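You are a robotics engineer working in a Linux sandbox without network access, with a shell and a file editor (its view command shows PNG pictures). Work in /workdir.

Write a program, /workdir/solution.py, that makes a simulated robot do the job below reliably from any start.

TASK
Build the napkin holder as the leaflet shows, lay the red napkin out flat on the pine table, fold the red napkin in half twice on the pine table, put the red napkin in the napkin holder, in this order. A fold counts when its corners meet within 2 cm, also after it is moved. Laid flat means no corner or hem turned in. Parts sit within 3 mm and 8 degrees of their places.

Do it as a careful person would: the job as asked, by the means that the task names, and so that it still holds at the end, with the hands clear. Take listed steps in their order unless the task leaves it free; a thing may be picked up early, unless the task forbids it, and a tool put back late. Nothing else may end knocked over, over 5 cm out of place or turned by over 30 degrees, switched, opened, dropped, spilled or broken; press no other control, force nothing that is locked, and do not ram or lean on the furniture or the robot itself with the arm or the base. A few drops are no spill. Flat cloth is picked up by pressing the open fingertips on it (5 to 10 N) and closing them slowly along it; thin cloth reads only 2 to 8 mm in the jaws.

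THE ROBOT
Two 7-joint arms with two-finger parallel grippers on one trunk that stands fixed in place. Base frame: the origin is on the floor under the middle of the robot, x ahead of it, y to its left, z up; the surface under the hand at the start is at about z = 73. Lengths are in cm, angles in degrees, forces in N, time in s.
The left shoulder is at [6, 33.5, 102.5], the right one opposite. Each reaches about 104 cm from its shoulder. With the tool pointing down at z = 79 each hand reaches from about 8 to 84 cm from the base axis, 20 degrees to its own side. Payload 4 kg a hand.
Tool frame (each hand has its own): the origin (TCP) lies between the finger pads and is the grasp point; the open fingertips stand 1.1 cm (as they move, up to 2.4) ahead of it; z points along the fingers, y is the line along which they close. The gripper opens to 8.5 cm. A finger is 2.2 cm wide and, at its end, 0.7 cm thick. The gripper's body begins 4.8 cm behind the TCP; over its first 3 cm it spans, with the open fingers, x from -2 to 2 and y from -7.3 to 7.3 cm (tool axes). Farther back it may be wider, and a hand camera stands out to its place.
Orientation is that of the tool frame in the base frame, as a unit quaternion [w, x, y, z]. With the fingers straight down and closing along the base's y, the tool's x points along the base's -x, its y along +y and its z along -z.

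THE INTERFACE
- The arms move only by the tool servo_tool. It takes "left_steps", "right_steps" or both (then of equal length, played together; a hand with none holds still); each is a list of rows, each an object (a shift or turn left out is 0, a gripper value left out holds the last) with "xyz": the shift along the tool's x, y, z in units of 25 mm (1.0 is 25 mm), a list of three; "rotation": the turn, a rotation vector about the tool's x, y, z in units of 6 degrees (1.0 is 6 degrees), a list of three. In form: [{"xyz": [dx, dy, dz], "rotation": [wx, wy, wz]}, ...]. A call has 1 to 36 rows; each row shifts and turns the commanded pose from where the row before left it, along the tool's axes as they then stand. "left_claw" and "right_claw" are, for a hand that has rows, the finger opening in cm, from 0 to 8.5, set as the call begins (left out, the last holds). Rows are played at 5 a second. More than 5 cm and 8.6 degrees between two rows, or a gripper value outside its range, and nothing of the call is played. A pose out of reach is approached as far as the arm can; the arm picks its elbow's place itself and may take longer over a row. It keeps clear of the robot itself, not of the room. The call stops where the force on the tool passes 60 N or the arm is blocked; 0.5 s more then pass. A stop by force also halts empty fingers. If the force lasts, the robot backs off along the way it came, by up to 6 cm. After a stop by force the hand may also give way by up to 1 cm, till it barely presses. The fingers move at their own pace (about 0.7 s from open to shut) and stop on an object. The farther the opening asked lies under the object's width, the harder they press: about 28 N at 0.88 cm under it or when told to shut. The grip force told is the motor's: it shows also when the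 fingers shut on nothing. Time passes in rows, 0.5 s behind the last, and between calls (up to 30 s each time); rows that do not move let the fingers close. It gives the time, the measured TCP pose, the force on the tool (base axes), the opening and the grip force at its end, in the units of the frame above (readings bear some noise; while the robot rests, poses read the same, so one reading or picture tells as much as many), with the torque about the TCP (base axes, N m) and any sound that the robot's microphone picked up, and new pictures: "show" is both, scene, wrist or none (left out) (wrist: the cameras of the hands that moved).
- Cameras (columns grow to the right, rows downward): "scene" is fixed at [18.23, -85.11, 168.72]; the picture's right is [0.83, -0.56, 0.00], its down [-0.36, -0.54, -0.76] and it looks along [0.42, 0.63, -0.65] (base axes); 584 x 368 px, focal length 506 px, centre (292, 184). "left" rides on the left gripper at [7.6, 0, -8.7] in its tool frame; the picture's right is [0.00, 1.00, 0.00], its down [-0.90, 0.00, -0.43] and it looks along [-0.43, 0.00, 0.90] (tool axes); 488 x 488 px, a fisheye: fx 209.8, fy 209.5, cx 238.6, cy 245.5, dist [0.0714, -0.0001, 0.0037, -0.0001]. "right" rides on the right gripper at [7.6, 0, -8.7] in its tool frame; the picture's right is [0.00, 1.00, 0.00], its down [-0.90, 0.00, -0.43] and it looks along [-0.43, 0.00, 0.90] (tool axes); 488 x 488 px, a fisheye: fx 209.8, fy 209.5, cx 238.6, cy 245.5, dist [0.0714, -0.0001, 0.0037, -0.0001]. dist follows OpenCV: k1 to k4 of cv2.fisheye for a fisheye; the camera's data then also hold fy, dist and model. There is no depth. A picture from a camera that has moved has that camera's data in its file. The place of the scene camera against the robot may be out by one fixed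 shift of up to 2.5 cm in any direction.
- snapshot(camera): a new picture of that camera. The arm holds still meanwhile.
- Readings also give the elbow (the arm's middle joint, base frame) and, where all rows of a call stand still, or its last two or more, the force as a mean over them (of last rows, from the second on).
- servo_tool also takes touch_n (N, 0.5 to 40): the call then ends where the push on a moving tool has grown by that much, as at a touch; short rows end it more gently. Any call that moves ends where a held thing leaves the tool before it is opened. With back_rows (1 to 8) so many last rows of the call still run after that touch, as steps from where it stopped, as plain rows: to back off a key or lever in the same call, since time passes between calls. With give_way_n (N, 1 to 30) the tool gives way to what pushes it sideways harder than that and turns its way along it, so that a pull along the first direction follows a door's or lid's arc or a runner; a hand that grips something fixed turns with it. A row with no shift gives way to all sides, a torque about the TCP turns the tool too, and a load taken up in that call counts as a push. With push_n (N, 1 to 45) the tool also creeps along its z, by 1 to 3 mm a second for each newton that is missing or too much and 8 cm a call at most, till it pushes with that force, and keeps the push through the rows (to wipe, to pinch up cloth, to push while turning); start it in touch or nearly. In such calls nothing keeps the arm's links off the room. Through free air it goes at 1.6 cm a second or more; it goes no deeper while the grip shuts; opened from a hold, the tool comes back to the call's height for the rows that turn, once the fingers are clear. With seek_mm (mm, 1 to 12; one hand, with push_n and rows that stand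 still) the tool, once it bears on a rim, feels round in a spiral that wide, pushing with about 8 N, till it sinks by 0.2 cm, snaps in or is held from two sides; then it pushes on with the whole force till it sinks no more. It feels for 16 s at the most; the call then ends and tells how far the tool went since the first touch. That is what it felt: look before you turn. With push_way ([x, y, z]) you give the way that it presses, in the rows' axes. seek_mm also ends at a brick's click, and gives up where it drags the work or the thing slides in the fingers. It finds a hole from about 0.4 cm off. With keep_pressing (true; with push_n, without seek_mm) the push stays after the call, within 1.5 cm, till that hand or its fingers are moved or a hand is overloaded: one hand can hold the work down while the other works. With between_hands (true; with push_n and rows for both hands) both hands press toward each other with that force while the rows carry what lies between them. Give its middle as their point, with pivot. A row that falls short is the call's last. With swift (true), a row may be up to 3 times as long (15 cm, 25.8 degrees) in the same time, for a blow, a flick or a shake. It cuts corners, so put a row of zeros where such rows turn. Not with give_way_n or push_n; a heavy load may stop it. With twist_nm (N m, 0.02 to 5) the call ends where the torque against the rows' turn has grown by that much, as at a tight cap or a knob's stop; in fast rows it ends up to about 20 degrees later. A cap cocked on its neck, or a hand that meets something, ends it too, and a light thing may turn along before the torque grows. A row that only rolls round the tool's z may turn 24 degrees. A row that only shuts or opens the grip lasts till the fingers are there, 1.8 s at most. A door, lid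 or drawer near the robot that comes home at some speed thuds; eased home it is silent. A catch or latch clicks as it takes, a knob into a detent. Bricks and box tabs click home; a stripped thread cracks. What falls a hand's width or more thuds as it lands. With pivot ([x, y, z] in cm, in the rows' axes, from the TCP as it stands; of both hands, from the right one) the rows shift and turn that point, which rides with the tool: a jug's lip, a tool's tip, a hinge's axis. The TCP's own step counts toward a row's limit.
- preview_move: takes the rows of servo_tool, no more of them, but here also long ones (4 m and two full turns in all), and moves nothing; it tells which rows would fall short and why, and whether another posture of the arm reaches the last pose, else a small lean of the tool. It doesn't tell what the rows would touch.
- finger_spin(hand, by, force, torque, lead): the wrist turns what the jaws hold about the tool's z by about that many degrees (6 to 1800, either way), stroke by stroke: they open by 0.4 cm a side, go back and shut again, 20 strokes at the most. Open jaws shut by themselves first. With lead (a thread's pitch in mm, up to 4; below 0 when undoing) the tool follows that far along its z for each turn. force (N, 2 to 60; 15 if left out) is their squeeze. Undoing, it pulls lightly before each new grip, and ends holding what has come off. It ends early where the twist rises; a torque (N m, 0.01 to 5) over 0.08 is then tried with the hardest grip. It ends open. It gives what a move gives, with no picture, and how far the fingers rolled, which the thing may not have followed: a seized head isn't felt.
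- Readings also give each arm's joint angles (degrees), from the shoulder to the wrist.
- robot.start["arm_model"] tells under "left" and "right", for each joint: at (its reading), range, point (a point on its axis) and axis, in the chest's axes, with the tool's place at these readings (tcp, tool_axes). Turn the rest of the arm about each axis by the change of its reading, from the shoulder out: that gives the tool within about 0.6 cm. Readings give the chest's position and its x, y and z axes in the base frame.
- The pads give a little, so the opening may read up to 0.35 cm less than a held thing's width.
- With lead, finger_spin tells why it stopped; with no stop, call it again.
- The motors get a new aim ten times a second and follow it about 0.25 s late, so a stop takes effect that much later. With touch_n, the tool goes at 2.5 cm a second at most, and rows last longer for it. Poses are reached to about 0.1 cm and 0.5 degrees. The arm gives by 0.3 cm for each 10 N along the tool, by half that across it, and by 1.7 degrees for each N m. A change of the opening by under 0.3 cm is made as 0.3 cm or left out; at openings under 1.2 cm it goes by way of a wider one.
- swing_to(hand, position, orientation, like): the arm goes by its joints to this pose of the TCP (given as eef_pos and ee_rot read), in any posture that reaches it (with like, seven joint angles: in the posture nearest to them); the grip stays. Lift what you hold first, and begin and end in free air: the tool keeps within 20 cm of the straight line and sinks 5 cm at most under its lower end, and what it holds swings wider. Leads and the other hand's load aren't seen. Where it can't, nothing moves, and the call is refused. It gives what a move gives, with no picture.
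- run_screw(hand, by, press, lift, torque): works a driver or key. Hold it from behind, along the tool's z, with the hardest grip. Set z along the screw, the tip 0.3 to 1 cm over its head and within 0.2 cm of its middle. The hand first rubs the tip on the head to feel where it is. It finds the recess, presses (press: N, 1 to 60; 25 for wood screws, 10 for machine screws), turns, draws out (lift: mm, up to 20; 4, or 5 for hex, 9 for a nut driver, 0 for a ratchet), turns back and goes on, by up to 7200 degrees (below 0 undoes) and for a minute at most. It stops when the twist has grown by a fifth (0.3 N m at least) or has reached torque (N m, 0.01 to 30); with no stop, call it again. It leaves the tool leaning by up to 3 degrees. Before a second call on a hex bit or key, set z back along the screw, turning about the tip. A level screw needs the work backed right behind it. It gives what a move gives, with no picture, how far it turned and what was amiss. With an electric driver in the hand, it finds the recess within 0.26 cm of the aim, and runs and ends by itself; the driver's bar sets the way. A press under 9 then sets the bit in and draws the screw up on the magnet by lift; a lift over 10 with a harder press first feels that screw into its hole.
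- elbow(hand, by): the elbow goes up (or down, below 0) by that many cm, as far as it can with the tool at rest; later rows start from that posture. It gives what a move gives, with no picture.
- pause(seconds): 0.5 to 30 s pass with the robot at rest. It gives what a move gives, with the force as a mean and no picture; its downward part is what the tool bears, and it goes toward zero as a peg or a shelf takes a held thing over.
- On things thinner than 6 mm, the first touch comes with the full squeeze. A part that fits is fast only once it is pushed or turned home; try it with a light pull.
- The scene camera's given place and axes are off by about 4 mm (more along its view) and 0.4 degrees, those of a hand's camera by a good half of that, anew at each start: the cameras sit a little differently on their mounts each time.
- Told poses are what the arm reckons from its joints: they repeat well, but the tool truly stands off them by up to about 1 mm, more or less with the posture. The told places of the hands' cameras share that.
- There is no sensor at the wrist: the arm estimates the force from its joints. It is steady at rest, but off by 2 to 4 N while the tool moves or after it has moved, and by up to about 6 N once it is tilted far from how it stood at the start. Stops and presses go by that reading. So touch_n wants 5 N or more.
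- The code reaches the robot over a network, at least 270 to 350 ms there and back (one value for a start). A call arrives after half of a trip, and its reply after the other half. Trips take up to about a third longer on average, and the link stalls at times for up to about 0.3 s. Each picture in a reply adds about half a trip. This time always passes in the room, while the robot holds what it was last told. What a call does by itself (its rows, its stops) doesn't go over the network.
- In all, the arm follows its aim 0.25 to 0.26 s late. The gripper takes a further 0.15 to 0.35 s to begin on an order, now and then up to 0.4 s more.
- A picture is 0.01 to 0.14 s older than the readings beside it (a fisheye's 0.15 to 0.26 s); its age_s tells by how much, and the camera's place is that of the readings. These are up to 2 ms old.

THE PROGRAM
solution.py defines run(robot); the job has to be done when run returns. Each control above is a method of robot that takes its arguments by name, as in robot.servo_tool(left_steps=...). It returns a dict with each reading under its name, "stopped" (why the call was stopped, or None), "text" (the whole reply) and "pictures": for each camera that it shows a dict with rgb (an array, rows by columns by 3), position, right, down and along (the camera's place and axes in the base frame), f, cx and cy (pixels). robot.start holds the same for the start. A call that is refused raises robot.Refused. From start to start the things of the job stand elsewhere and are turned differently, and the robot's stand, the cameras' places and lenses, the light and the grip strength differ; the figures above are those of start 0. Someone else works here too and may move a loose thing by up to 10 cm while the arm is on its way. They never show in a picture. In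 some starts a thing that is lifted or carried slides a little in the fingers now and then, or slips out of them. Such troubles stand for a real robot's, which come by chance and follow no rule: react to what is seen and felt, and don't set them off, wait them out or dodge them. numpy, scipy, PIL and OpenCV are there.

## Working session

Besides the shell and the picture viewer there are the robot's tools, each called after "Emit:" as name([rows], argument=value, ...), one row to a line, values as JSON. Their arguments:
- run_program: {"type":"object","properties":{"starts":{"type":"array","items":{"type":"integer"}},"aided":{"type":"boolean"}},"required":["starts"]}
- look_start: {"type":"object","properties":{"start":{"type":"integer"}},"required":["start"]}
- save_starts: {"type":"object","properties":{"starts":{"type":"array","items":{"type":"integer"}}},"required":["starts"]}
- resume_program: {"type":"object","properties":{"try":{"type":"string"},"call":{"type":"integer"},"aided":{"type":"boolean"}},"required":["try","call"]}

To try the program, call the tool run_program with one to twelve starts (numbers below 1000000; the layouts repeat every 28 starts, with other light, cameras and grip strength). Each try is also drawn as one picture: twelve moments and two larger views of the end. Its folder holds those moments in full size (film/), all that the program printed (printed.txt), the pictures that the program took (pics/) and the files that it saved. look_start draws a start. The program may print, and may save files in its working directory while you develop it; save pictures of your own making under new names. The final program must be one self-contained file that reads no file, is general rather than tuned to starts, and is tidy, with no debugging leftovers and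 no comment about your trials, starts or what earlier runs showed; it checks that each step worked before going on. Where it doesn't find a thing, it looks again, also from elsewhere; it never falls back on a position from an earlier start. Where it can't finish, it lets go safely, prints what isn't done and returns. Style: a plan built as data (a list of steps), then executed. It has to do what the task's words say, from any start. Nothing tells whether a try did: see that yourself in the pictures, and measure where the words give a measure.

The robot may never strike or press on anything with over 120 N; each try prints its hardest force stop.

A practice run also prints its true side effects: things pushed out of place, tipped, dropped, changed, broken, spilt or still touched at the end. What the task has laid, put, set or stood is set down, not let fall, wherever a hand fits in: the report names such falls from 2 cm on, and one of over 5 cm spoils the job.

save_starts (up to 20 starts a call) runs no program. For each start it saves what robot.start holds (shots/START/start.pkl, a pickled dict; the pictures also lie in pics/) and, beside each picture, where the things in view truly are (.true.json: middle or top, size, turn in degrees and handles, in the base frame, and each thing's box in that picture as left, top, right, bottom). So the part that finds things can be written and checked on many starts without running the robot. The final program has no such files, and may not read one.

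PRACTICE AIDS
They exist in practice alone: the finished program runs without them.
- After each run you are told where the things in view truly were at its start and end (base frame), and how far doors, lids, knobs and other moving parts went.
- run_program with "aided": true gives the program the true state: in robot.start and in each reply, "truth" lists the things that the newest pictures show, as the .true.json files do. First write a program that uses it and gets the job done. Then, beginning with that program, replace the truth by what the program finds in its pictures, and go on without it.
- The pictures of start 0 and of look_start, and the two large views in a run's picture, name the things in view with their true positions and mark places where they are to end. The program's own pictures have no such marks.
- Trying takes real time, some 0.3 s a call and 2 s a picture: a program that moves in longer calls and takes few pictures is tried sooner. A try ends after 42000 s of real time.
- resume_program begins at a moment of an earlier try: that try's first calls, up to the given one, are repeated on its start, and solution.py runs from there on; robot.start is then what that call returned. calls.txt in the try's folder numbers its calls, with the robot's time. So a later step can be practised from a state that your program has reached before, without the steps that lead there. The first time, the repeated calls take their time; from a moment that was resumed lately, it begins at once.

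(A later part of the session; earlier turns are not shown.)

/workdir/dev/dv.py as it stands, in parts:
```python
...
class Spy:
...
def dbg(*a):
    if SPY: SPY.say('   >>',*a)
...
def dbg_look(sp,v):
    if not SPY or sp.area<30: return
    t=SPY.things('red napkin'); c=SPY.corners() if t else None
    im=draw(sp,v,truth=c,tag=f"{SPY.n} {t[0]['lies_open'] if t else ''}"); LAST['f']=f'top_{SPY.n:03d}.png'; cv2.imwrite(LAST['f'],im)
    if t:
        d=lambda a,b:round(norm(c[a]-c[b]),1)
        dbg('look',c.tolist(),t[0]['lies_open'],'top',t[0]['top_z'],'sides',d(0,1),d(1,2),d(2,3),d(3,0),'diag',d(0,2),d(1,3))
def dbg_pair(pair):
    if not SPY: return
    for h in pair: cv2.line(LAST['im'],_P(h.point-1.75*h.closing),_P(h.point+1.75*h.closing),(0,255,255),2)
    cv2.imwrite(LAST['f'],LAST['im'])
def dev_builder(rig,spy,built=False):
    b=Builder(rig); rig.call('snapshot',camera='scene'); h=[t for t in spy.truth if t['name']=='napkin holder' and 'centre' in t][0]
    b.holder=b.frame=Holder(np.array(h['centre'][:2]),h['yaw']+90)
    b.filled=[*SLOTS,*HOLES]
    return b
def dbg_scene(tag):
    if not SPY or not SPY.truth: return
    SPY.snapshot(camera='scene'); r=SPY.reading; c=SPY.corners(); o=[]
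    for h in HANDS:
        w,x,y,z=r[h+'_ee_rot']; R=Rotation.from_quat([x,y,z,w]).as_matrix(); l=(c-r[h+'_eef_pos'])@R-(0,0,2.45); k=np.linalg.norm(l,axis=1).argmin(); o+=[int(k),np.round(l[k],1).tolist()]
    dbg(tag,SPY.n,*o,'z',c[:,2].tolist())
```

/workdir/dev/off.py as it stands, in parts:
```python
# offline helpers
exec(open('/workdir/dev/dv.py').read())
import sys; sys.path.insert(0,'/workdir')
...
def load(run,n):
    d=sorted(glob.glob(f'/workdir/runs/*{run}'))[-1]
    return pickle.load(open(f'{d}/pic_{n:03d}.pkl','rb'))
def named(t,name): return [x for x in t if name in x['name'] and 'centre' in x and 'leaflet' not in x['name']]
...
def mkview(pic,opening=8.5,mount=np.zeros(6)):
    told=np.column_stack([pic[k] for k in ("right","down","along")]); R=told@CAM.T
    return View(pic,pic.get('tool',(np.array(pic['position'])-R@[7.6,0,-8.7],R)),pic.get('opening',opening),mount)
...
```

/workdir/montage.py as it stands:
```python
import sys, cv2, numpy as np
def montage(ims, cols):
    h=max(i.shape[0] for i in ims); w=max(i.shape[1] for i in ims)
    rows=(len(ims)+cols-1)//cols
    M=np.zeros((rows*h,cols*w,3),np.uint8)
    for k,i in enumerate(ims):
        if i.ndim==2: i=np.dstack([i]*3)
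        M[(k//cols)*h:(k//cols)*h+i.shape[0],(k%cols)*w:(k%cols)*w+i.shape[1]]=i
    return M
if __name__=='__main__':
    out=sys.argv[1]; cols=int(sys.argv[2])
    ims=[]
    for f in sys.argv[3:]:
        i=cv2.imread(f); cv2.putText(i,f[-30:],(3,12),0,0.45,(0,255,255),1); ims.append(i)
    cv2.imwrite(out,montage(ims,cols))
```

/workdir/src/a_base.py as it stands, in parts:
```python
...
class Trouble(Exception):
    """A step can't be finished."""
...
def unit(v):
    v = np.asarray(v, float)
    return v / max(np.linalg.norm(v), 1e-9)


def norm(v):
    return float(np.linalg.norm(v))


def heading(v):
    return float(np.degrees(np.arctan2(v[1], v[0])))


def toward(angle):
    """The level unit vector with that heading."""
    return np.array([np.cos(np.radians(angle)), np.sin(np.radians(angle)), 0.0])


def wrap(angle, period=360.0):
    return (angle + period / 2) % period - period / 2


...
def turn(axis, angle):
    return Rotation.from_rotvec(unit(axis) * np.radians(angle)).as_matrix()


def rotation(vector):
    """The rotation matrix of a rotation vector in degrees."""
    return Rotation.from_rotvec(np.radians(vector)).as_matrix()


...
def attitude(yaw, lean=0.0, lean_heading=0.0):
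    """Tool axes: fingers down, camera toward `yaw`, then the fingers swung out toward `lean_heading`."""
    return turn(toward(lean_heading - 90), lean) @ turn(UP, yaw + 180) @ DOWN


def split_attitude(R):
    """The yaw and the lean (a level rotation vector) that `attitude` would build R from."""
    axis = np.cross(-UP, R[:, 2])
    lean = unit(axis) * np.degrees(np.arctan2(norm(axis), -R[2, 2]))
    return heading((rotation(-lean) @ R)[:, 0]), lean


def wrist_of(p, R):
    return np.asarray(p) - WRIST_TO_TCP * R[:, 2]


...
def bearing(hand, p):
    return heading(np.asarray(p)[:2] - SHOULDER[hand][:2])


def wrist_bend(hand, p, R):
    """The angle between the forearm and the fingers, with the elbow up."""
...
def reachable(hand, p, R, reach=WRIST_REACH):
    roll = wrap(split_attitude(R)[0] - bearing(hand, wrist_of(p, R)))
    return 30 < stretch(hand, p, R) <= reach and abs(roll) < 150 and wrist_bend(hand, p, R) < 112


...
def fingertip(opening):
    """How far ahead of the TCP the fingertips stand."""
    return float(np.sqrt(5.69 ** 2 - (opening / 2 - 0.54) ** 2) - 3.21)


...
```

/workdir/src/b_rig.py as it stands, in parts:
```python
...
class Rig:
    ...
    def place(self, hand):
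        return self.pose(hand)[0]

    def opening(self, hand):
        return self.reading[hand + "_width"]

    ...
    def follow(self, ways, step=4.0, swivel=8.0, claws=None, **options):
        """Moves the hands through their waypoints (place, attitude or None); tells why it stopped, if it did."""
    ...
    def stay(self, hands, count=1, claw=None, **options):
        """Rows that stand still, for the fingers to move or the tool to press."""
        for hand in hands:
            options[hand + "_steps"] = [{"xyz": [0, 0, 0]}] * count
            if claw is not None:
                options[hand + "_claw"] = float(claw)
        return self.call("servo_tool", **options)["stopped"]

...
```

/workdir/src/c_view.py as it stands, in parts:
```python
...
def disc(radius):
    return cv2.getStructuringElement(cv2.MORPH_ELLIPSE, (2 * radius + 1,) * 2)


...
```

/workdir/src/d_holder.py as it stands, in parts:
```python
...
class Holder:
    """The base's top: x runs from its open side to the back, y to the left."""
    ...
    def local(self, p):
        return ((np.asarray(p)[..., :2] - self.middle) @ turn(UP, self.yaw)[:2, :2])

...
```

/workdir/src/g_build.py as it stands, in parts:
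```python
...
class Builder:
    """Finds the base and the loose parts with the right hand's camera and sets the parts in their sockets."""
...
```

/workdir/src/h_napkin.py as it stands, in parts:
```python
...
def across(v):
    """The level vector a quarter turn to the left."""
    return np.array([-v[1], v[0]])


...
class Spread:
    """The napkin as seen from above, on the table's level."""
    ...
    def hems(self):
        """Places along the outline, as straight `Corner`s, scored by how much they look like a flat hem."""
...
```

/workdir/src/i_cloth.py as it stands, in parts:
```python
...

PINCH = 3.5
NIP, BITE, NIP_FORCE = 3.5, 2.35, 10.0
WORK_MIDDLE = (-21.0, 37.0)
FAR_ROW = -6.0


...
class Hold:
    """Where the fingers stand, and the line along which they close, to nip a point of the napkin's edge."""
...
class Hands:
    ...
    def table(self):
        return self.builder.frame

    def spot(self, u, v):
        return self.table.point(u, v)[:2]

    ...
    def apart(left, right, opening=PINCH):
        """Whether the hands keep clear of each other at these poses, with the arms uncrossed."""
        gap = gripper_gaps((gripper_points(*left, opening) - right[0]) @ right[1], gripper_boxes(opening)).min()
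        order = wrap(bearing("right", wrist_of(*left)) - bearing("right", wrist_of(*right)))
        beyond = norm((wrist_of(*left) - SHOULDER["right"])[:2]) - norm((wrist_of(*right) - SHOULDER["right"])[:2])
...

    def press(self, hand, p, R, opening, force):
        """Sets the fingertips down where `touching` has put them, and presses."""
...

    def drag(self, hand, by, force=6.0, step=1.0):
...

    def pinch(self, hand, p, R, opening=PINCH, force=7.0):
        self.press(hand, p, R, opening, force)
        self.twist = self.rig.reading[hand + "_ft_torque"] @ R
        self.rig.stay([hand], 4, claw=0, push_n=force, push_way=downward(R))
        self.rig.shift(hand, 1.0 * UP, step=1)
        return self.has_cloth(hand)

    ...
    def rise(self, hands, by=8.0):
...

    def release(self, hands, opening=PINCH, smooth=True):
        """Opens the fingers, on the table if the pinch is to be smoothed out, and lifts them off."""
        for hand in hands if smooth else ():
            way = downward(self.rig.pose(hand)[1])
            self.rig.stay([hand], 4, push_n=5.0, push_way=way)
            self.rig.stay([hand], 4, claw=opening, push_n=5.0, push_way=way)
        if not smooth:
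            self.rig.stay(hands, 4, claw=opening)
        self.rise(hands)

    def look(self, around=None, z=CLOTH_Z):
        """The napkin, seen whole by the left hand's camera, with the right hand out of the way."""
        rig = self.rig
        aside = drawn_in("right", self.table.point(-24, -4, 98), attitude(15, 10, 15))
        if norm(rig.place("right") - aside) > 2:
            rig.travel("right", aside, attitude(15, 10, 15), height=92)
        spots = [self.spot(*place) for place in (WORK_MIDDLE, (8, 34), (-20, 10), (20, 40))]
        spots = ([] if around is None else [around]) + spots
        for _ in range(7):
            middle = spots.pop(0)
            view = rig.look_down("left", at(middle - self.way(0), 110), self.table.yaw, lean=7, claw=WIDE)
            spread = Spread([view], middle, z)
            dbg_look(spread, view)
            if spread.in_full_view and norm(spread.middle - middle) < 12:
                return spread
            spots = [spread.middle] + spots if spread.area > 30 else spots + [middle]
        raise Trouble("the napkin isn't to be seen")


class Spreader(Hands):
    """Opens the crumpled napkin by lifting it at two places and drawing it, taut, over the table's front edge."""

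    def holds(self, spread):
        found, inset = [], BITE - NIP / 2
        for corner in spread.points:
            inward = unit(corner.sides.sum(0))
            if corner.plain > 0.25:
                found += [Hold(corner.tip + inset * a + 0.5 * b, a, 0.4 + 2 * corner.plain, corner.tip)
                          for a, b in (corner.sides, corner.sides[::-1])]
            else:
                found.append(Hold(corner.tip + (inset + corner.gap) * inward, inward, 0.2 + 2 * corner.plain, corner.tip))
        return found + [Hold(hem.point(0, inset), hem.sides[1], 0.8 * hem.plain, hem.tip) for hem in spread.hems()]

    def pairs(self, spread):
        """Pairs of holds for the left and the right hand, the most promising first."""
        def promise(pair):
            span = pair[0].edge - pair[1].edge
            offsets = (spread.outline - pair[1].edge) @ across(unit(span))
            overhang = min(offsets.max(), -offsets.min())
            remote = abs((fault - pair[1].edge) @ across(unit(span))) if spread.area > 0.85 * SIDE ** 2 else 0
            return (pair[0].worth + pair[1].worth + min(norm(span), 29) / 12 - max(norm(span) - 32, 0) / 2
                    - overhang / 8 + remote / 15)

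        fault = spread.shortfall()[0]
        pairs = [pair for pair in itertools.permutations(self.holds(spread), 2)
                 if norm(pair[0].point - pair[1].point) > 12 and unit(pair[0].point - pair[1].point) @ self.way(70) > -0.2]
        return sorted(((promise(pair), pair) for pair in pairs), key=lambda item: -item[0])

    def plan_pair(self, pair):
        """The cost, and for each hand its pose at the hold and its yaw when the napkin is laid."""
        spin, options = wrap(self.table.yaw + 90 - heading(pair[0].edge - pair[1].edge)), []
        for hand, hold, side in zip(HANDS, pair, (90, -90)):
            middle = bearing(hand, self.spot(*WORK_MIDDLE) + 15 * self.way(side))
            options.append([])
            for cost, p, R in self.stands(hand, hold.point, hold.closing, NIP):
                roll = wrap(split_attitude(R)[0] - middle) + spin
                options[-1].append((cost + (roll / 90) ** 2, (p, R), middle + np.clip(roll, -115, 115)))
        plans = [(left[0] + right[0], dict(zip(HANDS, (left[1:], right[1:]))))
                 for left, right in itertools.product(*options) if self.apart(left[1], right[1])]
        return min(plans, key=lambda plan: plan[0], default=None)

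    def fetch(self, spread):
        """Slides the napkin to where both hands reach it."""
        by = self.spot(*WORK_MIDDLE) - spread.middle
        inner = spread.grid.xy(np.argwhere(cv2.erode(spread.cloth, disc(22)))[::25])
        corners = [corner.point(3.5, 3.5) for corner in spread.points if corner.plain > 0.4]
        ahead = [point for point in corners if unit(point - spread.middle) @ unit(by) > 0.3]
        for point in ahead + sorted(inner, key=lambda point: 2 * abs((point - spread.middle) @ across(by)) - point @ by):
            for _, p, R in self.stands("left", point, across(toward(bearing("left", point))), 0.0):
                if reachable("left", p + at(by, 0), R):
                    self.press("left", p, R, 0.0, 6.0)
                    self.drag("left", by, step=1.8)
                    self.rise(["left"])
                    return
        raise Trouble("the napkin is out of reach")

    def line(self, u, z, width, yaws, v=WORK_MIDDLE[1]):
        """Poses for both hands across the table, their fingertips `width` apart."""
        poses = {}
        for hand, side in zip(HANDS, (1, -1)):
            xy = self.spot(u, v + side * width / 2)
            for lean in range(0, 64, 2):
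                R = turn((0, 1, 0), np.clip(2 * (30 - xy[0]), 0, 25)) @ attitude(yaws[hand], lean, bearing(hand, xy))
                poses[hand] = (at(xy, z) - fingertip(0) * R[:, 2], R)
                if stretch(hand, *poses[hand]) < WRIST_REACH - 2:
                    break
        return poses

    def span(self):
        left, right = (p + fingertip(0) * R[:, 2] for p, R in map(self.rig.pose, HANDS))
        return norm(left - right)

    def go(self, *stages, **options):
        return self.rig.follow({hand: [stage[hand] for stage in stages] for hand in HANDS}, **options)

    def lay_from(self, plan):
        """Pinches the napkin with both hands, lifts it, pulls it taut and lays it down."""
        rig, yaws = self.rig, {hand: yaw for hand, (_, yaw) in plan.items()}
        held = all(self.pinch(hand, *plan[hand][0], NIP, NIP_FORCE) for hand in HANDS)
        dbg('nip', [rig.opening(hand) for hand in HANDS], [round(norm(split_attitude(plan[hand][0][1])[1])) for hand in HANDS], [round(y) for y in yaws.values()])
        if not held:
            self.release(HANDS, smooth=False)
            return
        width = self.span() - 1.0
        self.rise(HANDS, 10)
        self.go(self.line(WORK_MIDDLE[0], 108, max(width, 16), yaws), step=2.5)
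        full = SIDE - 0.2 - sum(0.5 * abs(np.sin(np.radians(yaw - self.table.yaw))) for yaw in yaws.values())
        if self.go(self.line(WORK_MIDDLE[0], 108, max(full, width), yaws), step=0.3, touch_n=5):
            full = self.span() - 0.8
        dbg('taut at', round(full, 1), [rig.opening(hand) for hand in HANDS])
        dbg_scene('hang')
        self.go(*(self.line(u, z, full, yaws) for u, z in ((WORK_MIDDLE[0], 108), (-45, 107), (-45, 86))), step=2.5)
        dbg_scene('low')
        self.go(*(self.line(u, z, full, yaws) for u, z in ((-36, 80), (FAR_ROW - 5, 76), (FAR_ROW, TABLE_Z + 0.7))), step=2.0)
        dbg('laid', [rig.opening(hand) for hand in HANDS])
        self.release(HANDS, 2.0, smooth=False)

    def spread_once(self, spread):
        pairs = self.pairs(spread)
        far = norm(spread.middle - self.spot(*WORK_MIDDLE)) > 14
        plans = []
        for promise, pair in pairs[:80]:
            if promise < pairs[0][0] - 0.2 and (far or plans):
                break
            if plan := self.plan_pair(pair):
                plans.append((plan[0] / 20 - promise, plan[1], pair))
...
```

View /workdir/v/a.png

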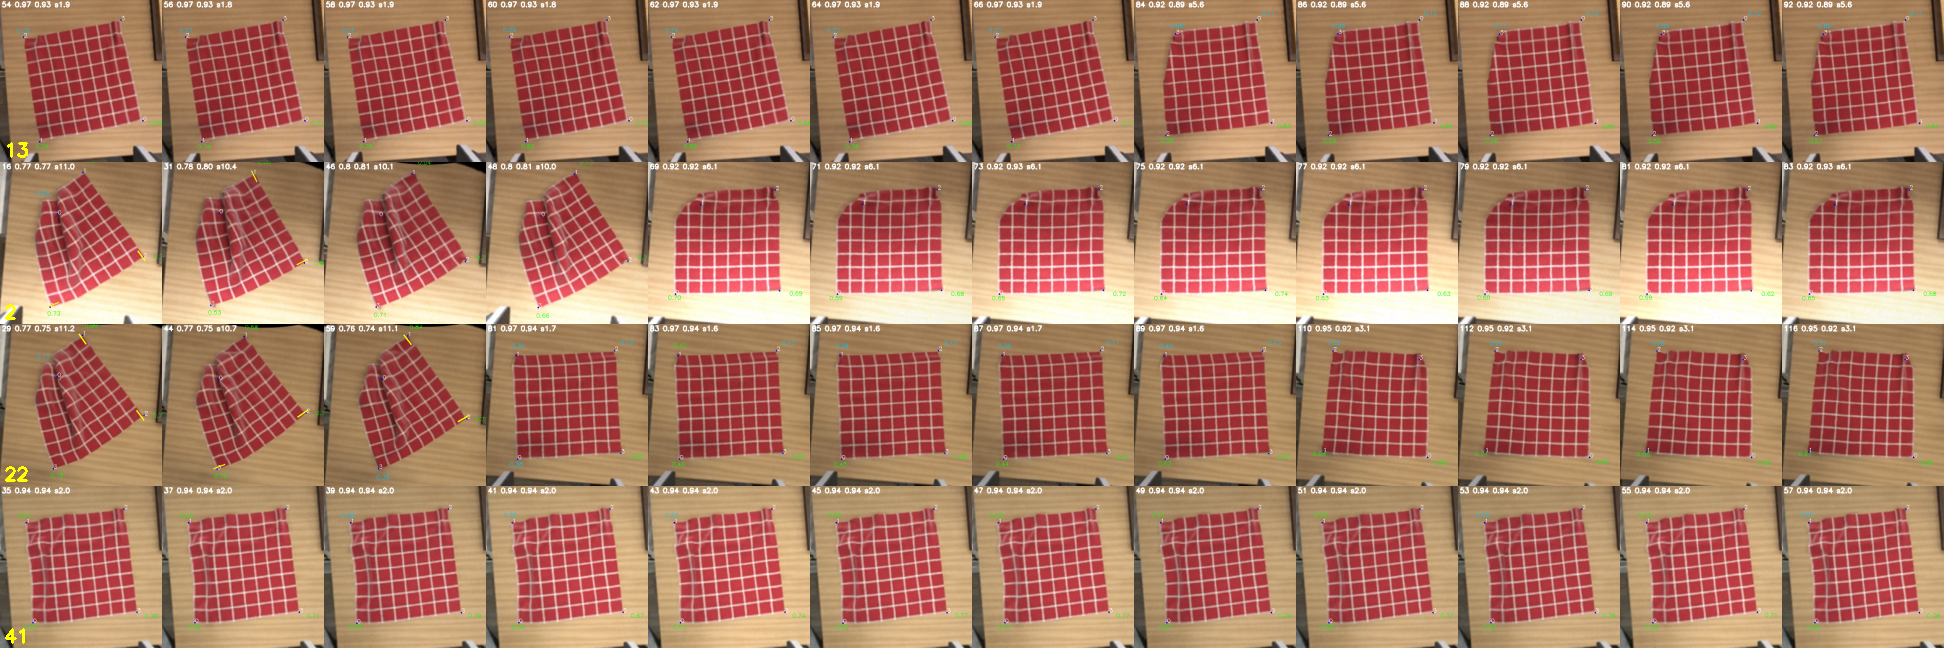

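```bash
cd /workdir; cp src/i_cloth.py dev/i_cloth_v2.py; python - <<'P'
s=open('src/i_cloth.py').read()
a=s.index('class Spreader')
s=s[:a]+'''class Spreader(Hands):
    """Lifts the napkin by one hem, lays it with that hem over the table's front edge and draws it back."""

    def holds(self, spread):
        found = []
        for corner in spread.points:
            inward = unit(corner.sides.sum(0))
            tip = corner.tip + corner.gap * inward * (corner.plain < 0.25)
            worth = 0.3 + 2 * corner.plain
            if corner.sides[0] @ corner.sides[1] > 0.6:
                found.append(Hold(tip + BITE * inward, inward, worth, tip))
            else:
                found += [Hold(tip + BITE * a + 1.0 * sign * across(a), a, worth, tip)
                          for a, sign in zip(corner.sides, (1, -1))]
        return found + [Hold(hem.point(0, BITE), hem.sides[1], 0.8 * hem.plain, hem.tip) for hem in spread.hems()]

    def pairs(self, spread, facing):
        """Pairs of holds for the left and the right hand, the most promising first."""
        def promise(left, right):
            span = left.edge - right.edge
            inward = -across(unit(span))
            offsets = (spread.outline - right.edge) @ inward
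            overhang = min(-offsets.min(), offsets.max() + 12 * (facing is None))
            square = abs(left.closing @ inward) + abs(right.closing @ inward)
            wanted = 0 if facing is None else 3 * unit((left.edge + right.edge) / 2 - middle) @ facing
            return (left.worth + right.worth + min(norm(span), 29) / 12 - max(norm(span) - 32, 0) / 2
                    - overhang / 8 + square / 2 + wanted)

        middle = spread.middle
        pairs = [pair for pair in itertools.permutations(self.holds(spread), 2)
                 if norm(pair[0].point - pair[1].point) > 12 and unit(pair[0].point - pair[1].point) @ self.way(110) > -0.1]
        return sorted(((promise(*pair), pair) for pair in pairs), key=lambda item: -item[0])

    def fetch(self, spread):
        """Slides the napkin to where both hands reach it."""
        by = self.spot(*WORK_MIDDLE) - spread.middle
        inner = spread.grid.xy(np.argwhere(cv2.erode(spread.cloth, disc(22)))[::25])
        corners = [corner.point(3.5, 3.5) for corner in spread.points if corner.plain > 0.4]
        ahead = [point for point in corners if unit(point - spread.middle) @ unit(by) > 0.3]
        for point in ahead + sorted(inner, key=lambda point: 2 * abs((point - spread.middle) @ across(by)) - point @ by):
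            for _, p, R in self.stands("left", point, across(toward(bearing("left", point))), 0.0):
                if reachable("left", p + at(by, 0), R):
                    self.press("left", p, R, 0.0, 6.0)
                    self.drag("left", by, step=1.8)
                    self.rise(["left"])
                    return
        raise Trouble("the napkin is out of reach")

    def lay_over_edge(self, poses):
        """Pinches the napkin with both hands, lifts it, pulls it taut and lays it toward the robot."""
        rig, v = self.rig, WORK_MIDDLE[1]
        if not all(self.pinch(hand, *poses[hand]) for hand in HANDS):
            dbg('miss')
            self.release(HANDS)
            return
        bar = Bar(self)
        dbg('pinched', round(bar.width, 1), [rig.opening(hand) for hand in HANDS], round(bar.heading))
        bar.go((*bar.middle, 12, bar.heading), (-16, v, 33, bar.heading), (-16, v, 33, 0), step=2.5)
        bar.stretch(SIDE - 2.2)
        dbg('taut', round(bar.width, 1), [rig.opening(hand) for hand in HANDS])
        bar.go((0, v, 32, 0), (-3, v, 27, 0), (-9, v, 23, 0), (-22, v, 13, 0), step=2.0)
        if all(map(self.has_cloth, HANDS)):
            bar.go((TABLE_EDGE - 5, v, 3, 0), step=2.0)
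        else:
            bar.go((-30, v, 1, 0), step=2.0)
        dbg_scene('end')
        self.release(HANDS)

    def draw_back(self, spread):
        """Presses on the napkin's far corners, lets it down over the edge a little and draws it on to the table."""
        inner = spread.grid.xy(np.argwhere(cv2.erode(spread.cloth, disc(14)))[::5])
        points = [max(inner, key=lambda point: point @ self.way(angle)) for angle in (40, -40)]
        by = self.way(0) * (FAR_ROW - self.table.local(points)[:, 0].max())
        poses = {}
        for hand, point in zip(HANDS, points):
            stands = self.stands(hand, point + by, across(toward(bearing(hand, point + by))), 0.0)
            if not stands or not reachable(hand, stands[0][1] - at(by, 0), stands[0][2]):
                return self.fetch(spread)
            poses[hand] = stands[0][1] - at(by, 0), stands[0][2]
        if not self.apart(*poses.values()):
            return self.fetch(spread)
        for hand in HANDS:
            self.press(hand, *poses[hand], 0.0, 6.0)
        for shift in (-SLACK * self.way(0), SLACK * self.way(0) + by):
            self.rig.follow({hand: [(self.rig.place(hand) + at(shift, 0), None)] for hand in HANDS}, step=1.5, push_n=6.0)
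        self.rise(HANDS)

    def spread_once(self, spread, facing=None):
        pairs = self.pairs(spread, facing)
        far = norm(spread.middle - self.spot(*WORK_MIDDLE)) > 14
        for promise, pair in pairs[:80]:
            if far and promise < pairs[0][0] - 0.2:
                break
            if poses := self.plan_pair(pair):
                dbg_pair(pair)
                self.lay_over_edge(poses)
                return self.draw_back(self.look(self.spot(-30, WORK_MIDDLE[1])))
        self.fetch(spread)
'''
s=s.replace('''PINCH = 3.5
NIP, BITE, NIP_FORCE = 3.5, 2.35, 10.0
WORK_MIDDLE = (-21.0, 37.0)
FAR_ROW = -6.0
''','''PINCH, BITE = 4.0, 2.8
WORK_MIDDLE = (-19.0, 37.0)
TABLE_EDGE, FAR_ROW = -42.0, -6.0
SLACK = 5.0
''')
a=s.index('    def release('); b=s.index('    def look(')
s=s[:a]+'''    def release(self, hands, opening=PINCH):
        self.rig.stay(hands, 4, claw=opening)
        self.rise(hands)

    def plan_pair(self, pair, opening=PINCH):
        """Each hand's pose at its hold, such that the hands can then turn to stand side by side, or None."""
        spin, options = wrap(self.table.yaw + 90 - heading(pair[0].point - pair[1].point)), []
        for hand, hold, side in zip(HANDS, pair, (90, -90)):
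            middle = bearing(hand, self.spot(*WORK_MIDDLE) + 15 * self.way(side))
            options.append([(cost + ((wrap(split_attitude(R)[0] - middle) + spin) / 100) ** 4, (p, R))
                            for cost, p, R in self.stands(hand, hold.point, hold.closing, opening)])
        plans = [(left[0] + right[0], {"left": left[1], "right": right[1]})
                 for left, right in itertools.product(*options) if self.apart(left[1], right[1])]
        return min(plans, key=lambda plan: plan[0], default=(0, None))[1]

'''+s[b:]
s=s.replace('''        self.twist = self.rig.reading[hand + "_ft_torque"] @ R
''','')
a=s.index('class Spreader')
s=s[:a]+'''class Bar:
    """Both hands with cloth between them, moved as one: by their middle in the table's axes, height and heading."""

    def __init__(self, hands):
        self.hands, self.rig, self.table = hands, hands.rig, hands.table
        left, right = self.tips()
        self.width, self.middle = norm(left - right), self.table.local((left + right) / 2)
        self.heading = wrap(heading(left - right) - 90 - self.table.yaw)
        self.yaws = {hand: split_attitude(self.rig.pose(hand)[1])[0] - self.heading for hand in HANDS}
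        self.stage = np.array([*self.middle, left[2] - TABLE_Z, self.heading])

    def tips(self):
        return [p + fingertip(0) * R[:, 2] for p, R in map(self.rig.pose, HANDS)]

    def pose(self, hand, u, v, height, angle):
        side = toward(self.table.yaw + angle + (90 if hand == "left" else -90))
        tip = self.table.point(u, v, TABLE_Z + height) + side * self.width / 2
        for lean, back in itertools.product(range(0, 64, 2), range(0, 60, 3)):
            R = turn((0, 1, 0), max(back, np.clip(2 * (30 - tip[0]), 0, 25))) @ attitude(
                self.yaws[hand] + angle, lean, bearing(hand, tip))
            p = tip - fingertip(0) * R[:, 2]
            if 33 < stretch(hand, p, R) < WRIST_REACH - 2:
                break
        return p, R

    def go(self, *stages, **options):
        way = []
        for stage in stages:
            count = int(max(abs(stage[3] - self.stage[3]) / 15, norm(stage[:3] - self.stage[:3]) / 12)) + 1
            way, self.stage = way + list(np.linspace(self.stage, stage, count + 1)[1:]), np.array(stage, float)
        return self.rig.follow({hand: [self.pose(hand, *stage) for stage in way] for hand in HANDS}, **options)

    def stretch(self, width):
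        """Draws the hands apart to that width, or till the cloth is taut."""
        if width > self.width:
            self.width = width
            if self.go(self.stage, step=0.3, touch_n=5):
                self.width = norm(np.subtract(*self.tips())) - 0.8


'''+s[a:]
open('src/i_cloth.py','w').write(s)
s=open('dev/dv.py').read()
s+='''def corner_errors(c):
    """each corner's distance from the square that the best three (or two) fit"""
    best=None
    for k in range(4):
        w=unit((c[(k+1)%4]-c[k])[:2]); m=(c[k]+c[(k+1)%4])[:2]/2; n=across(w); n=n*np.sign((c.mean(0)[:2]-m)@n)
        q=np.roll([m-w*SIDE/2,m+w*SIDE/2,m+w*SIDE/2+n*SIDE,m-w*SIDE/2+n*SIDE],k,0); e=np.linalg.norm(np.c_[q,[73.1]*4]-c,axis=1)
        if best is None or e.sum()<best.sum(): best=e
    return np.round(best,1).tolist()
'''
s=s.replace("""dbg('look',c.tolist(),t[0]['lies_open'],'top',t[0]['top_z'],'sides',d(0,1),d(1,2),d(2,3),d(3,0),'diag',d(0,2),d(1,3))""","""dbg('look',SPY.n,t[0]['lies_open'],'top',t[0]['top_z'],'err',corner_errors(c),'sides',d(0,1),d(1,2),d(2,3),d(3,0),'diag',d(0,2),d(1,3))""")
open('dev/dv.py','w').write(s)
P
cat > solution.py <<'P'
exec(open('/workdir/dev/off.py').read())
def run(robot):
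    global SPY
    SPY=spy=Spy(robot); rig=Rig(spy); b=dev_builder(rig,spy)
    rig.follow({'left':[PARK['left']],'right':[([50,-15,99],attitude(15,15,15))]})
    s=Spreader(rig,b)
    sp=s.look(s.spot(8,34)); s.fetch(sp); sp=s.look()
    for k in range(4):
        s.spread_once(sp,s.way(-90) if sp.area>0.85*SIDE**2 else None); sp=s.look()
P
cat > dev/dry.py <<'P'
# a stand-in robot that only tracks poses, to catch errors before a run
exec(open('/workdir/dev/off.py').read())
class Dry:
    class Refused(Exception): pass
    def __init__(s,start=13):
        s.start=pickle.load(open(f'/workdir/shots/{start}/start.pkl','rb')); s.r=dict(s.start); s.bad=0
    def servo_tool(s,**kw):
        r=s.r=dict(s.r)
        for h in HANDS:
            w,x,y,z=r[h+'_ee_rot']; R=Rotation.from_quat([x,y,z,w]).as_matrix(); p=np.array(r[h+'_eef_pos'],float)
            for row in kw.get(h+'_steps',[]):
                assert norm(row['xyz'])<2 and norm(row.get('rotation',[0]))<8.6/6,row
                p=p+R@row['xyz']*2.5; R=R@rotation(6*np.array(row.get('rotation',[0,0,0.])))
            if h+'_steps' in kw and not reachable(h,p,R,73): print('unreach',h,np.round(p),round(stretch(h,p,R)),round(wrap(split_attitude(R)[0]-bearing(h,wrist_of(p,R)))),round(wrist_bend(h,p,R)))
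            x,y,z,w=Rotation.from_matrix(R).as_quat(); r[h+'_ee_rot']=[w,x,y,z]; r[h+'_eef_pos']=p.tolist()
            j=list(r[h+'_joint angles']); j[6]=wrap(split_attitude(R)[0]-bearing(h,wrist_of(p,R)))*(-1 if h=='left' else 1); r[h+'_joint angles']=j
            if h+'_claw' in kw: r[h+'_width']=max(kw[h+'_claw'],0.2)
        r['stopped']=None; return r
def dry(run,n):
    pics,t=load(run,n); rig=Rig(Dry()); b=Builder(rig); h=[x for x in load(run,2)[1]+load(run,3)[1]+t if x['name']=='napkin holder' and 'centre' in x][0] if 0 else None
    for f in sorted(glob.glob(sorted(glob.glob(f'/workdir/runs/*{run}'))[-1]+'/pic_*.pkl')):
        hs=[x for x in pickle.load(open(f,'rb'))[1] or [] if x['name']=='napkin holder' and 'centre' in x]
        if hs: h=hs[0]; break
    b.holder=b.frame=Holder(np.array(h['centre'][:2]),h['yaw']+90); b.filled=[*SLOTS,*HOLES]
    rig.follow({'left':[PARK['left']],'right':[([50,-15,99],attitude(15,15,15))]})
    return rig,b,Spread([mkview([p for c,p in pics.items() if c!='scene'][0])],named(t,'red napkin')[0]['centre'])
P
python - <<'P'
exec(open('/workdir/dev/dry.py').read())
for run,n,f in (('032_start13',12,None),('032_start20',12,None),('032_start7',12,None),('032_start13',34,-90),('032_start7',36,-90)):
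    rig,b,sp=dry(run,n); s=Spreader(rig,b); t=time.time()
    for pr,pair in s.pairs(sp,None if f is None else s.way(f))[:80]:
        if poses:=s.plan_pair(pair): break
    print(run,round(pr,2),[(np.round(h.edge).tolist(),round(heading(h.closing))) for h in pair],np.round(named(load(run,n)[1],'red napkin')[0]['own_corners'])[:,:2].tolist(),round(time.time()-t,1))
    s.lay_over_edge(poses); s.draw_back(sp)
P
```

```text
032_start13 6.55 [([36.0, 46.0], -4), ([47.0, 18.0], 33)] [[65.0, 43.0], [74.0, 32.0], [47.0, 18.0], [36.0, 46.0]] 0.1
032_start20 4.79 [([47.0, 13.0], 91), ([70.0, 24.0], 118)] [[66.0, 37.0], [70.0, 24.0], [47.0, 16.0], [44.0, 38.0]] 0.2
032_start7 5.26 [([44.0, 35.0], -10), ([60.0, 9.0], 27)] [[74.0, 32.0], [82.0, 22.0], [61.0, 14.0], [44.0, 34.0]] 0.1
032_start13 8.35 [([31.0, 21.0], 91), ([61.0, 24.0], -171)] [[28.0, 52.0], [59.0, 53.0], [62.0, 23.0], [30.0, 21.0]] 0.2
032_start7 8.37 [([35.0, 7.0], 86), ([65.0, 11.0], 91)] [[34.0, 38.0], [64.0, 37.0], [63.0, 14.0], [35.0, 7.0]] 0.2
```

Emit:
run_program(starts=[2,7,13,8,20,27], aided=true)

```text
start 2: the program ran to its end; ended at 380 s after 142 calls; force stops 0; side effects: none; picture: runs/034_start2/film.png
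truly, at the start (base frame, cm): napkin holder middle [66.6, -3.2, 75.0], turned -95.0 degrees; long picket fence middle [68.8, -38.4, 75.1], turned 155.0 degrees; long picket fence middle [72.0, -26.5, 76.3], turned -95.0 degrees; long picket fence middle [62.9, -23.1, 76.3], turned -149.0 degrees; turned green tree middle [76.7, -29.4, 77.4], turned 173.0 degrees; turned green tree middle [58.9, -40.7, 74.3], turned -136.0 degrees; turned green tree middle [54.4, -19.4, 77.4], turned -122.0 degrees; turned green tree middle [54.9, -27.3, 77.4], turned 177.0 degrees; red napkin middle [85.5, 27.2, 74.5], its own corners [[88.8, 30.2, 73.1], [92.7, 23.7, 73.5], [87.0, 14.4, 73.2], [76.0, 36.8, 73.1]], 35% lying open; pine table top [62.4, -24.5, 73.0], turned -95.0 degrees; napkin holder top [66.6, -3.2, 75.8], turned -95.0 degrees; brown project board middle [65.9, -11.4, 73.6], turned -95.0 degrees
truly, at the end (base frame, cm): napkin holder middle [66.6, -3.2, 75.0], turned -95.0 degrees; long picket fence middle [68.8, -38.4, 75.1], turned 155.0 degrees; long picket fence middle [72.0, -26.5, 76.3], turned -95.0 degrees; long picket fence middle [62.9, -23.1, 76.3], turned -149.0 degrees; turned green tree middle [76.7, -29.4, 77.4], turned 173.0 degrees; turned green tree middle [58.9, -40.7, 74.3], turned -136.0 degrees; turned green tree middle [54.4, -19.4, 77.4], turned -122.0 degrees; turned green tree middle [54.9, -27.3, 77.4], turned 177.0 degrees; red napkin middle [48.9, 35.7, 73.1], its own corners [[35.7, 53.8, 73.2], [66.8, 48.7, 73.2], [61.8, 17.8, 73.1], [30.7, 22.7, 73.1]], 100% lying open; pine table top [62.4, -24.5, 73.0], turned -95.0 degrees; napkin holder top [66.6, -3.2, 75.8], turned -95.0 degrees; brown project board middle [65.9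, -11.4, 73.6], turned -95.0 degrees

start 7: the program ran to its end; ended at 382 s after 152 calls; force stops 0; side effects: none; picture: runs/034_start7/film.png
truly, at the start (base frame, cm): napkin holder middle [65.4, -14.5, 75.0], turned -97.0 degrees; long picket fence middle [58.1, -49.6, 73.6], turned 20.0 degrees; long picket fence middle [67.6, -40.7, 76.3], turned 112.0 degrees; long picket fence middle [74.4, -41.9, 76.3], turned 63.0 degrees; turned green tree middle [61.0, -34.4, 77.4], turned -56.0 degrees; turned green tree middle [59.7, -40.2, 77.4], turned -69.0 degrees; turned green tree middle [54.5, -34.1, 77.4], turned -164.0 degrees; turned green tree middle [47.8, -22.8, 76.2], turned -117.0 degrees; red napkin middle [76.7, 23.4, 74.6], its own corners [[79.9, 24.8, 73.1], [81.3, 17.2, 73.1], [73.6, 13.2, 73.1], [72.3, 35.4, 73.1]], 31% lying open; pine table top [60.5, -33.8, 73.0], turned -96.0 degrees; napkin holder top [65.4, -14.5, 75.8], turned -97.0 degrees; brown project board middle [64.5, -22.7, 73.6], turned -97.0 degrees
truly, at the end (base frame, cm): napkin holder middle [65.4, -14.5, 75.0], turned -97.0 degrees; long picket fence middle [58.1, -49.6, 73.6], turned 20.0 degrees; long picket fence middle [67.6, -40.7, 76.3], turned 112.0 degrees; long picket fence middle [74.4, -41.9, 76.3], turned 63.0 degrees; turned green tree middle [61.0, -34.4, 77.4], turned -56.0 degrees; turned green tree middle [59.7, -40.2, 77.4], turned -69.0 degrees; turned green tree middle [54.5, -34.1, 77.4], turned -164.0 degrees; turned green tree middle [47.8, -22.8, 76.2], turned -117.0 degrees; red napkin middle [52.5, 36.3, 73.4], its own corners [[31.6, 42.7, 74.5], [60.9, 47.7, 73.1], [60.1, 31.3, 73.0], [60.2, 47.1, 73.1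]], 46% lying open; pine table top [60.5, -33.8, 73.0], turned -96.0 degrees; napkin holder top [65.4, -14.5, 75.8], turned -97.0 degrees; brown project board middle [64.5, -22.7, 73.6], turned -97.0 degrees

start 13: the program ran to its end; ended at 360 s after 138 calls; force stops 0; side effects: none; picture: runs/034_start13/film.png
truly, at the start (base frame, cm): napkin holder middle [68.1, 1.0, 75.0], turned -86.0 degrees; long picket fence middle [82.3, -20.7, 76.3], turned -86.0 degrees; long picket fence middle [77.1, -21.1, 76.3], turned -86.0 degrees; long picket fence middle [74.5, -25.5, 76.3], turned 94.0 degrees; turned green tree middle [65.5, -20.2, 77.4], turned -90.0 degrees; turned green tree middle [67.0, -34.7, 76.2], turned 32.0 degrees; turned green tree middle [49.7, -24.0, 76.2], turned 84.0 degrees; turned green tree middle [55.5, -24.8, 77.4], turned -120.0 degrees; red napkin middle [73.9, 31.5, 74.4], its own corners [[77.2, 34.8, 73.1], [81.8, 27.8, 73.8], [73.1, 17.2, 73.2], [64.8, 41.3, 73.1]], 36% lying open; pine table top [66.6, -20.4, 73.0], turned -86.0 degrees; napkin holder top [68.1, 1.0, 75.8], turned -86.0 degrees; brown project board middle [68.7, -7.2, 73.6], turned -86.0 degrees
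truly, at the end (base frame, cm): napkin holder middle [68.1, 1.0, 75.0], turned -86.0 degrees; long picket fence middle [82.3, -20.7, 76.3], turned -86.0 degrees; long picket fence middle [77.1, -21.1, 76.3], turned -86.0 degrees; long picket fence middle [74.5, -25.5, 76.3], turned 94.0 degrees; turned green tree middle [65.5, -20.2, 77.4], turned -90.0 degrees; turned green tree middle [67.0, -34.7, 76.2], turned 32.0 degrees; turned green tree middle [49.7, -24.0, 76.2], turned 84.0 degrees; turned green tree middle [55.5, -24.8, 77.4], turned -120.0 degrees; red napkin middle [47.8, 35.9, 73.2], its own corners [[31.6, 50.7, 73.2], [58.0, 51.8, 73.1], [59.1, 20.3, 73.1], [33.1, 24.5, 73.1]], 86% lying open; pine table top [66.6, -20.4, 73.0], turned -86.0 degrees; napkin holder top [68.1, 1.0, 75.8], turned -86.0 degrees; brown project board middle [68.7, -7.2, 73.6], turned -86.0 degrees

start 8: the program crashed; ended at 101 s after 44 calls; force stops 0; side effects: napkin on the floor; picture: runs/034_start8/film.png
truly, at the start (base frame, cm): napkin holder middle [66.1, -6.8, 75.0], turned -89.0 degrees; long picket fence middle [76.5, -41.9, 73.6], turned 163.0 degrees; long picket fence middle [63.2, -43.1, 75.1], turned -17.0 degrees; long picket fence middle [66.4, -27.4, 76.3], turned -113.0 degrees; turned green tree middle [74.7, -31.6, 77.4], turned 13.0 degrees; turned green tree middle [60.3, -33.5, 77.4], turned 37.0 degrees; turned green tree middle [45.5, -32.0, 76.2], turned 172.0 degrees; turned green tree middle [54.9, -24.3, 77.4], turned -127.0 degrees; red napkin middle [71.9, 26.6, 74.7], its own corners [[75.7, 28.3, 73.0], [77.5, 20.5, 73.1], [70.6, 19.1, 73.0], [63.1, 38.8, 73.1]], 35% lying open; pine table top [63.5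, -28.2, 73.0], turned -89.0 degrees; napkin holder top [66.1, -6.8, 75.8], turned -89.0 degrees; brown project board middle [66.3, -15.1, 73.6], turned -89.0 degrees
truly, at the end (base frame, cm): napkin holder middle [66.1, -6.8, 75.0], turned -89.0 degrees; long picket fence middle [76.5, -41.9, 73.6], turned 163.0 degrees; long picket fence middle [63.2, -43.1, 75.1], turned -17.0 degrees; long picket fence middle [66.4, -27.4, 76.3], turned -113.0 degrees; turned green tree middle [74.7, -31.6, 77.4], turned 13.0 degrees; turned green tree middle [60.3, -33.5, 77.4], turned 37.0 degrees; turned green tree middle [45.5, -32.0, 76.2], turned 172.0 degrees; turned green tree middle [54.9, -24.3, 77.4], turned -127.0 degrees; pine table top [63.5, -28.2, 73.0], turned -89.0 degrees; napkin holder top [66.1, -6.8, 75.8], turned -89.0 degrees; brown project board middle [66.3, -15.1, 73.6], turned -89.0 degrees
Traceback (most recent call last):
  File "solution.py", line 9, in run
    s.spread_once(sp,s.way(-90) if sp.area>0.85*SIDE**2 else None); sp=s.look()
    ~~~~~~~~~~~~~^^^^^^^^^^^^^^^^^^^^^^^^^^^^^^^^^^^^^^^^^^^^^^^^^
  File "/workdir/src/i_cloth.py", line 268, in spread_once
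    return self.draw_back(self.look(self.spot(-30, WORK_MIDDLE[1])))
                          ~~~~~~~~~^^^^^^^^^^^^^^^^^^^^^^^^^^^^^^^^
  File "/workdir/src/i_cloth.py", line 129, in look
    raise Trouble("the napkin isn't to be seen")
<run_path>.Trouble: the napkin isn't to be seen

start 20: the program crashed; ended at 106 s after 44 calls; force stops 0; side effects: napkin on the floor; picture: runs/034_start20/film.png
truly, at the start (base frame, cm): napkin holder middle [70.7, -9.8, 75.0], turned -85.0 degrees; long picket fence middle [86.6, -38.8, 76.3], turned 105.0 degrees; long picket fence middle [67.6, -37.8, 76.3], turned -160.0 degrees; long picket fence middle [76.3, -38.6, 76.3], turned 77.0 degrees; turned green tree middle [71.8, -29.2, 77.4], turned 150.0 degrees; turned green tree middle [70.3, -46.4, 76.2], turned 39.0 degrees; turned green tree middle [58.2, -28.2, 77.4], turned -66.0 degrees; turned green tree middle [55.6, -37.8, 76.2], turned 157.0 degrees; red napkin middle [76.3, 32.7, 74.6], its own corners [[79.4, 35.7, 73.1], [82.3, 28.3, 73.9], [74.1, 24.1, 73.1], [70.4, 44.3, 73.1]], 32% lying open; pine table top [69.5, -31.3, 73.0], turned -85.0 degrees; napkin holder top [70.7, -9.8, 75.8], turned -85.0 degrees
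truly, at the end (base frame, cm): napkin holder middle [70.7, -9.8, 75.0], turned -85.0 degrees; long picket fence middle [86.6, -38.8, 76.3], turned 105.0 degrees; long picket fence middle [67.6, -37.8, 76.3], turned -160.0 degrees; long picket fence middle [76.3, -38.6, 76.3], turned 77.0 degrees; turned green tree middle [71.8, -29.2, 77.4], turned 150.0 degrees; turned green tree middle [70.3, -46.4, 76.2], turned 39.0 degrees; turned green tree middle [58.2, -28.2, 77.4], turned -66.0 degrees; turned green tree middle [55.6, -37.8, 76.2], turned 157.0 degrees; red napkin middle [23.9, 21.7, 0.9], its own corners [[20.3, 39.5, 0.4], [32.1, 13.9, 0.1], [30.4, 4.9, 0.9], [32.3, 32.4, 0.2]], 34% lying open; pine table top [69.5, -31.3, 73.0], turned -85.0 degrees; napkin holder top [70.7, -9.8, 75.8], turned -85.0 degrees; brown project board middle [71.5, -18.1, 73.6], turned -85.0 degrees
Traceback (most recent call last):
  File "solution.py", line 9, in run
    s.spread_once(sp,s.way(-90) if sp.area>0.85*SIDE**2 else None); sp=s.look()
    ~~~~~~~~~~~~~^^^^^^^^^^^^^^^^^^^^^^^^^^^^^^^^^^^^^^^^^^^^^^^^^
  File "/workdir/src/i_cloth.py", line 268, in spread_once
    return self.draw_back(self.look(self.spot(-30, WORK_MIDDLE[1])))
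                          ~~~~~~~~~^^^^^^^^^^^^^^^^^^^^^^^^^^^^^^^^
  File "/workdir/src/i_cloth.py", line 129, in look
    raise Trouble("the napkin isn't to be seen")
<run_path>.Trouble: the napkin isn't to be seen

start 27: the program ran to its end; ended at 379 s after 143 calls; force stops 0; side effects: none; picture: runs/034_start27/film.png
truly, at the start (base frame, cm): napkin holder middle [67.0, -9.9, 75.0], turned -92.0 degrees; long picket fence middle [75.7, -27.8, 76.3], turned -12.0 degrees; long picket fence middle [65.8, -33.9, 76.3], turned -178.0 degrees; long picket fence middle [76.1, -43.5, 75.8], turned -39.0 degrees; turned green tree middle [61.0, -39.6, 77.4], turned -33.0 degrees; turned green tree middle [67.1, -44.0, 76.2], turned 18.0 degrees; turned green tree middle [49.7, -27.4, 76.2], turned 81.0 degrees; turned green tree middle [49.7, -35.4, 76.2], turned 8.0 degrees; red napkin middle [72.0, 29.5, 74.4], its own corners [[76.4, 33.6, 73.1], [79.7, 25.1, 73.4], [70.3, 23.3, 73.1], [62.7, 39.7, 73.2]], 36% lying open; pine table top [63.2, -31.1, 73.0], turned -92.0 degrees; napkin holder top [67.0, -9.9, 75.8], turned -92.0 degrees; brown project board middle [66.7, -18.2, 73.6], turned -92.0 degrees; green t-shirt middle [74.7, -68.4, 76.3], its own corners (two of the hem, then the upper outer ends) [[68.1, -68.8, 73.1], [73.0, -68.5, 73.1], [77.7, -78.5, 73.1], [69.5, -60.9, 73.1]], the middle of its top edge [82.5, -70.0, 73.2], 19% lying open
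truly, at the end (base frame, cm): napkin holder middle [67.0, -9.9, 75.0], turned -92.0 degrees; long picket fence middle [75.7, -27.8, 76.3], turned -12.0 degrees; long picket fence middle [65.8, -33.9, 76.3], turned -178.0 degrees; long picket fence middle [76.1, -43.5, 75.8], turned -39.0 degrees; turned green tree middle [61.0, -39.6, 77.4], turned -33.0 degrees; turned green tree middle [67.1, -44.0, 76.2], turned 18.0 degrees; turned green tree middle [49.7, -27.4, 76.2], turned 81.0 degrees; turned green tree middle [49.7, -35.4, 76.2], turned 8.0 degrees; red napkin middle [47.5, 28.1, 73.1], its own corners [[33.1, 45.4, 73.1], [64.6, 42.3, 73.1], [61.7, 10.9, 73.3], [30.5, 14.1, 73.1]], 100% lying open; pine table top [63.2, -31.1, 73.0], turned -92.0 degrees; napkin holder top [67.0, -9.9, 75.8], turned -92.0 degrees; brown project board middle [66.7, -18.2, 73.6], turned -92.0 degrees
```

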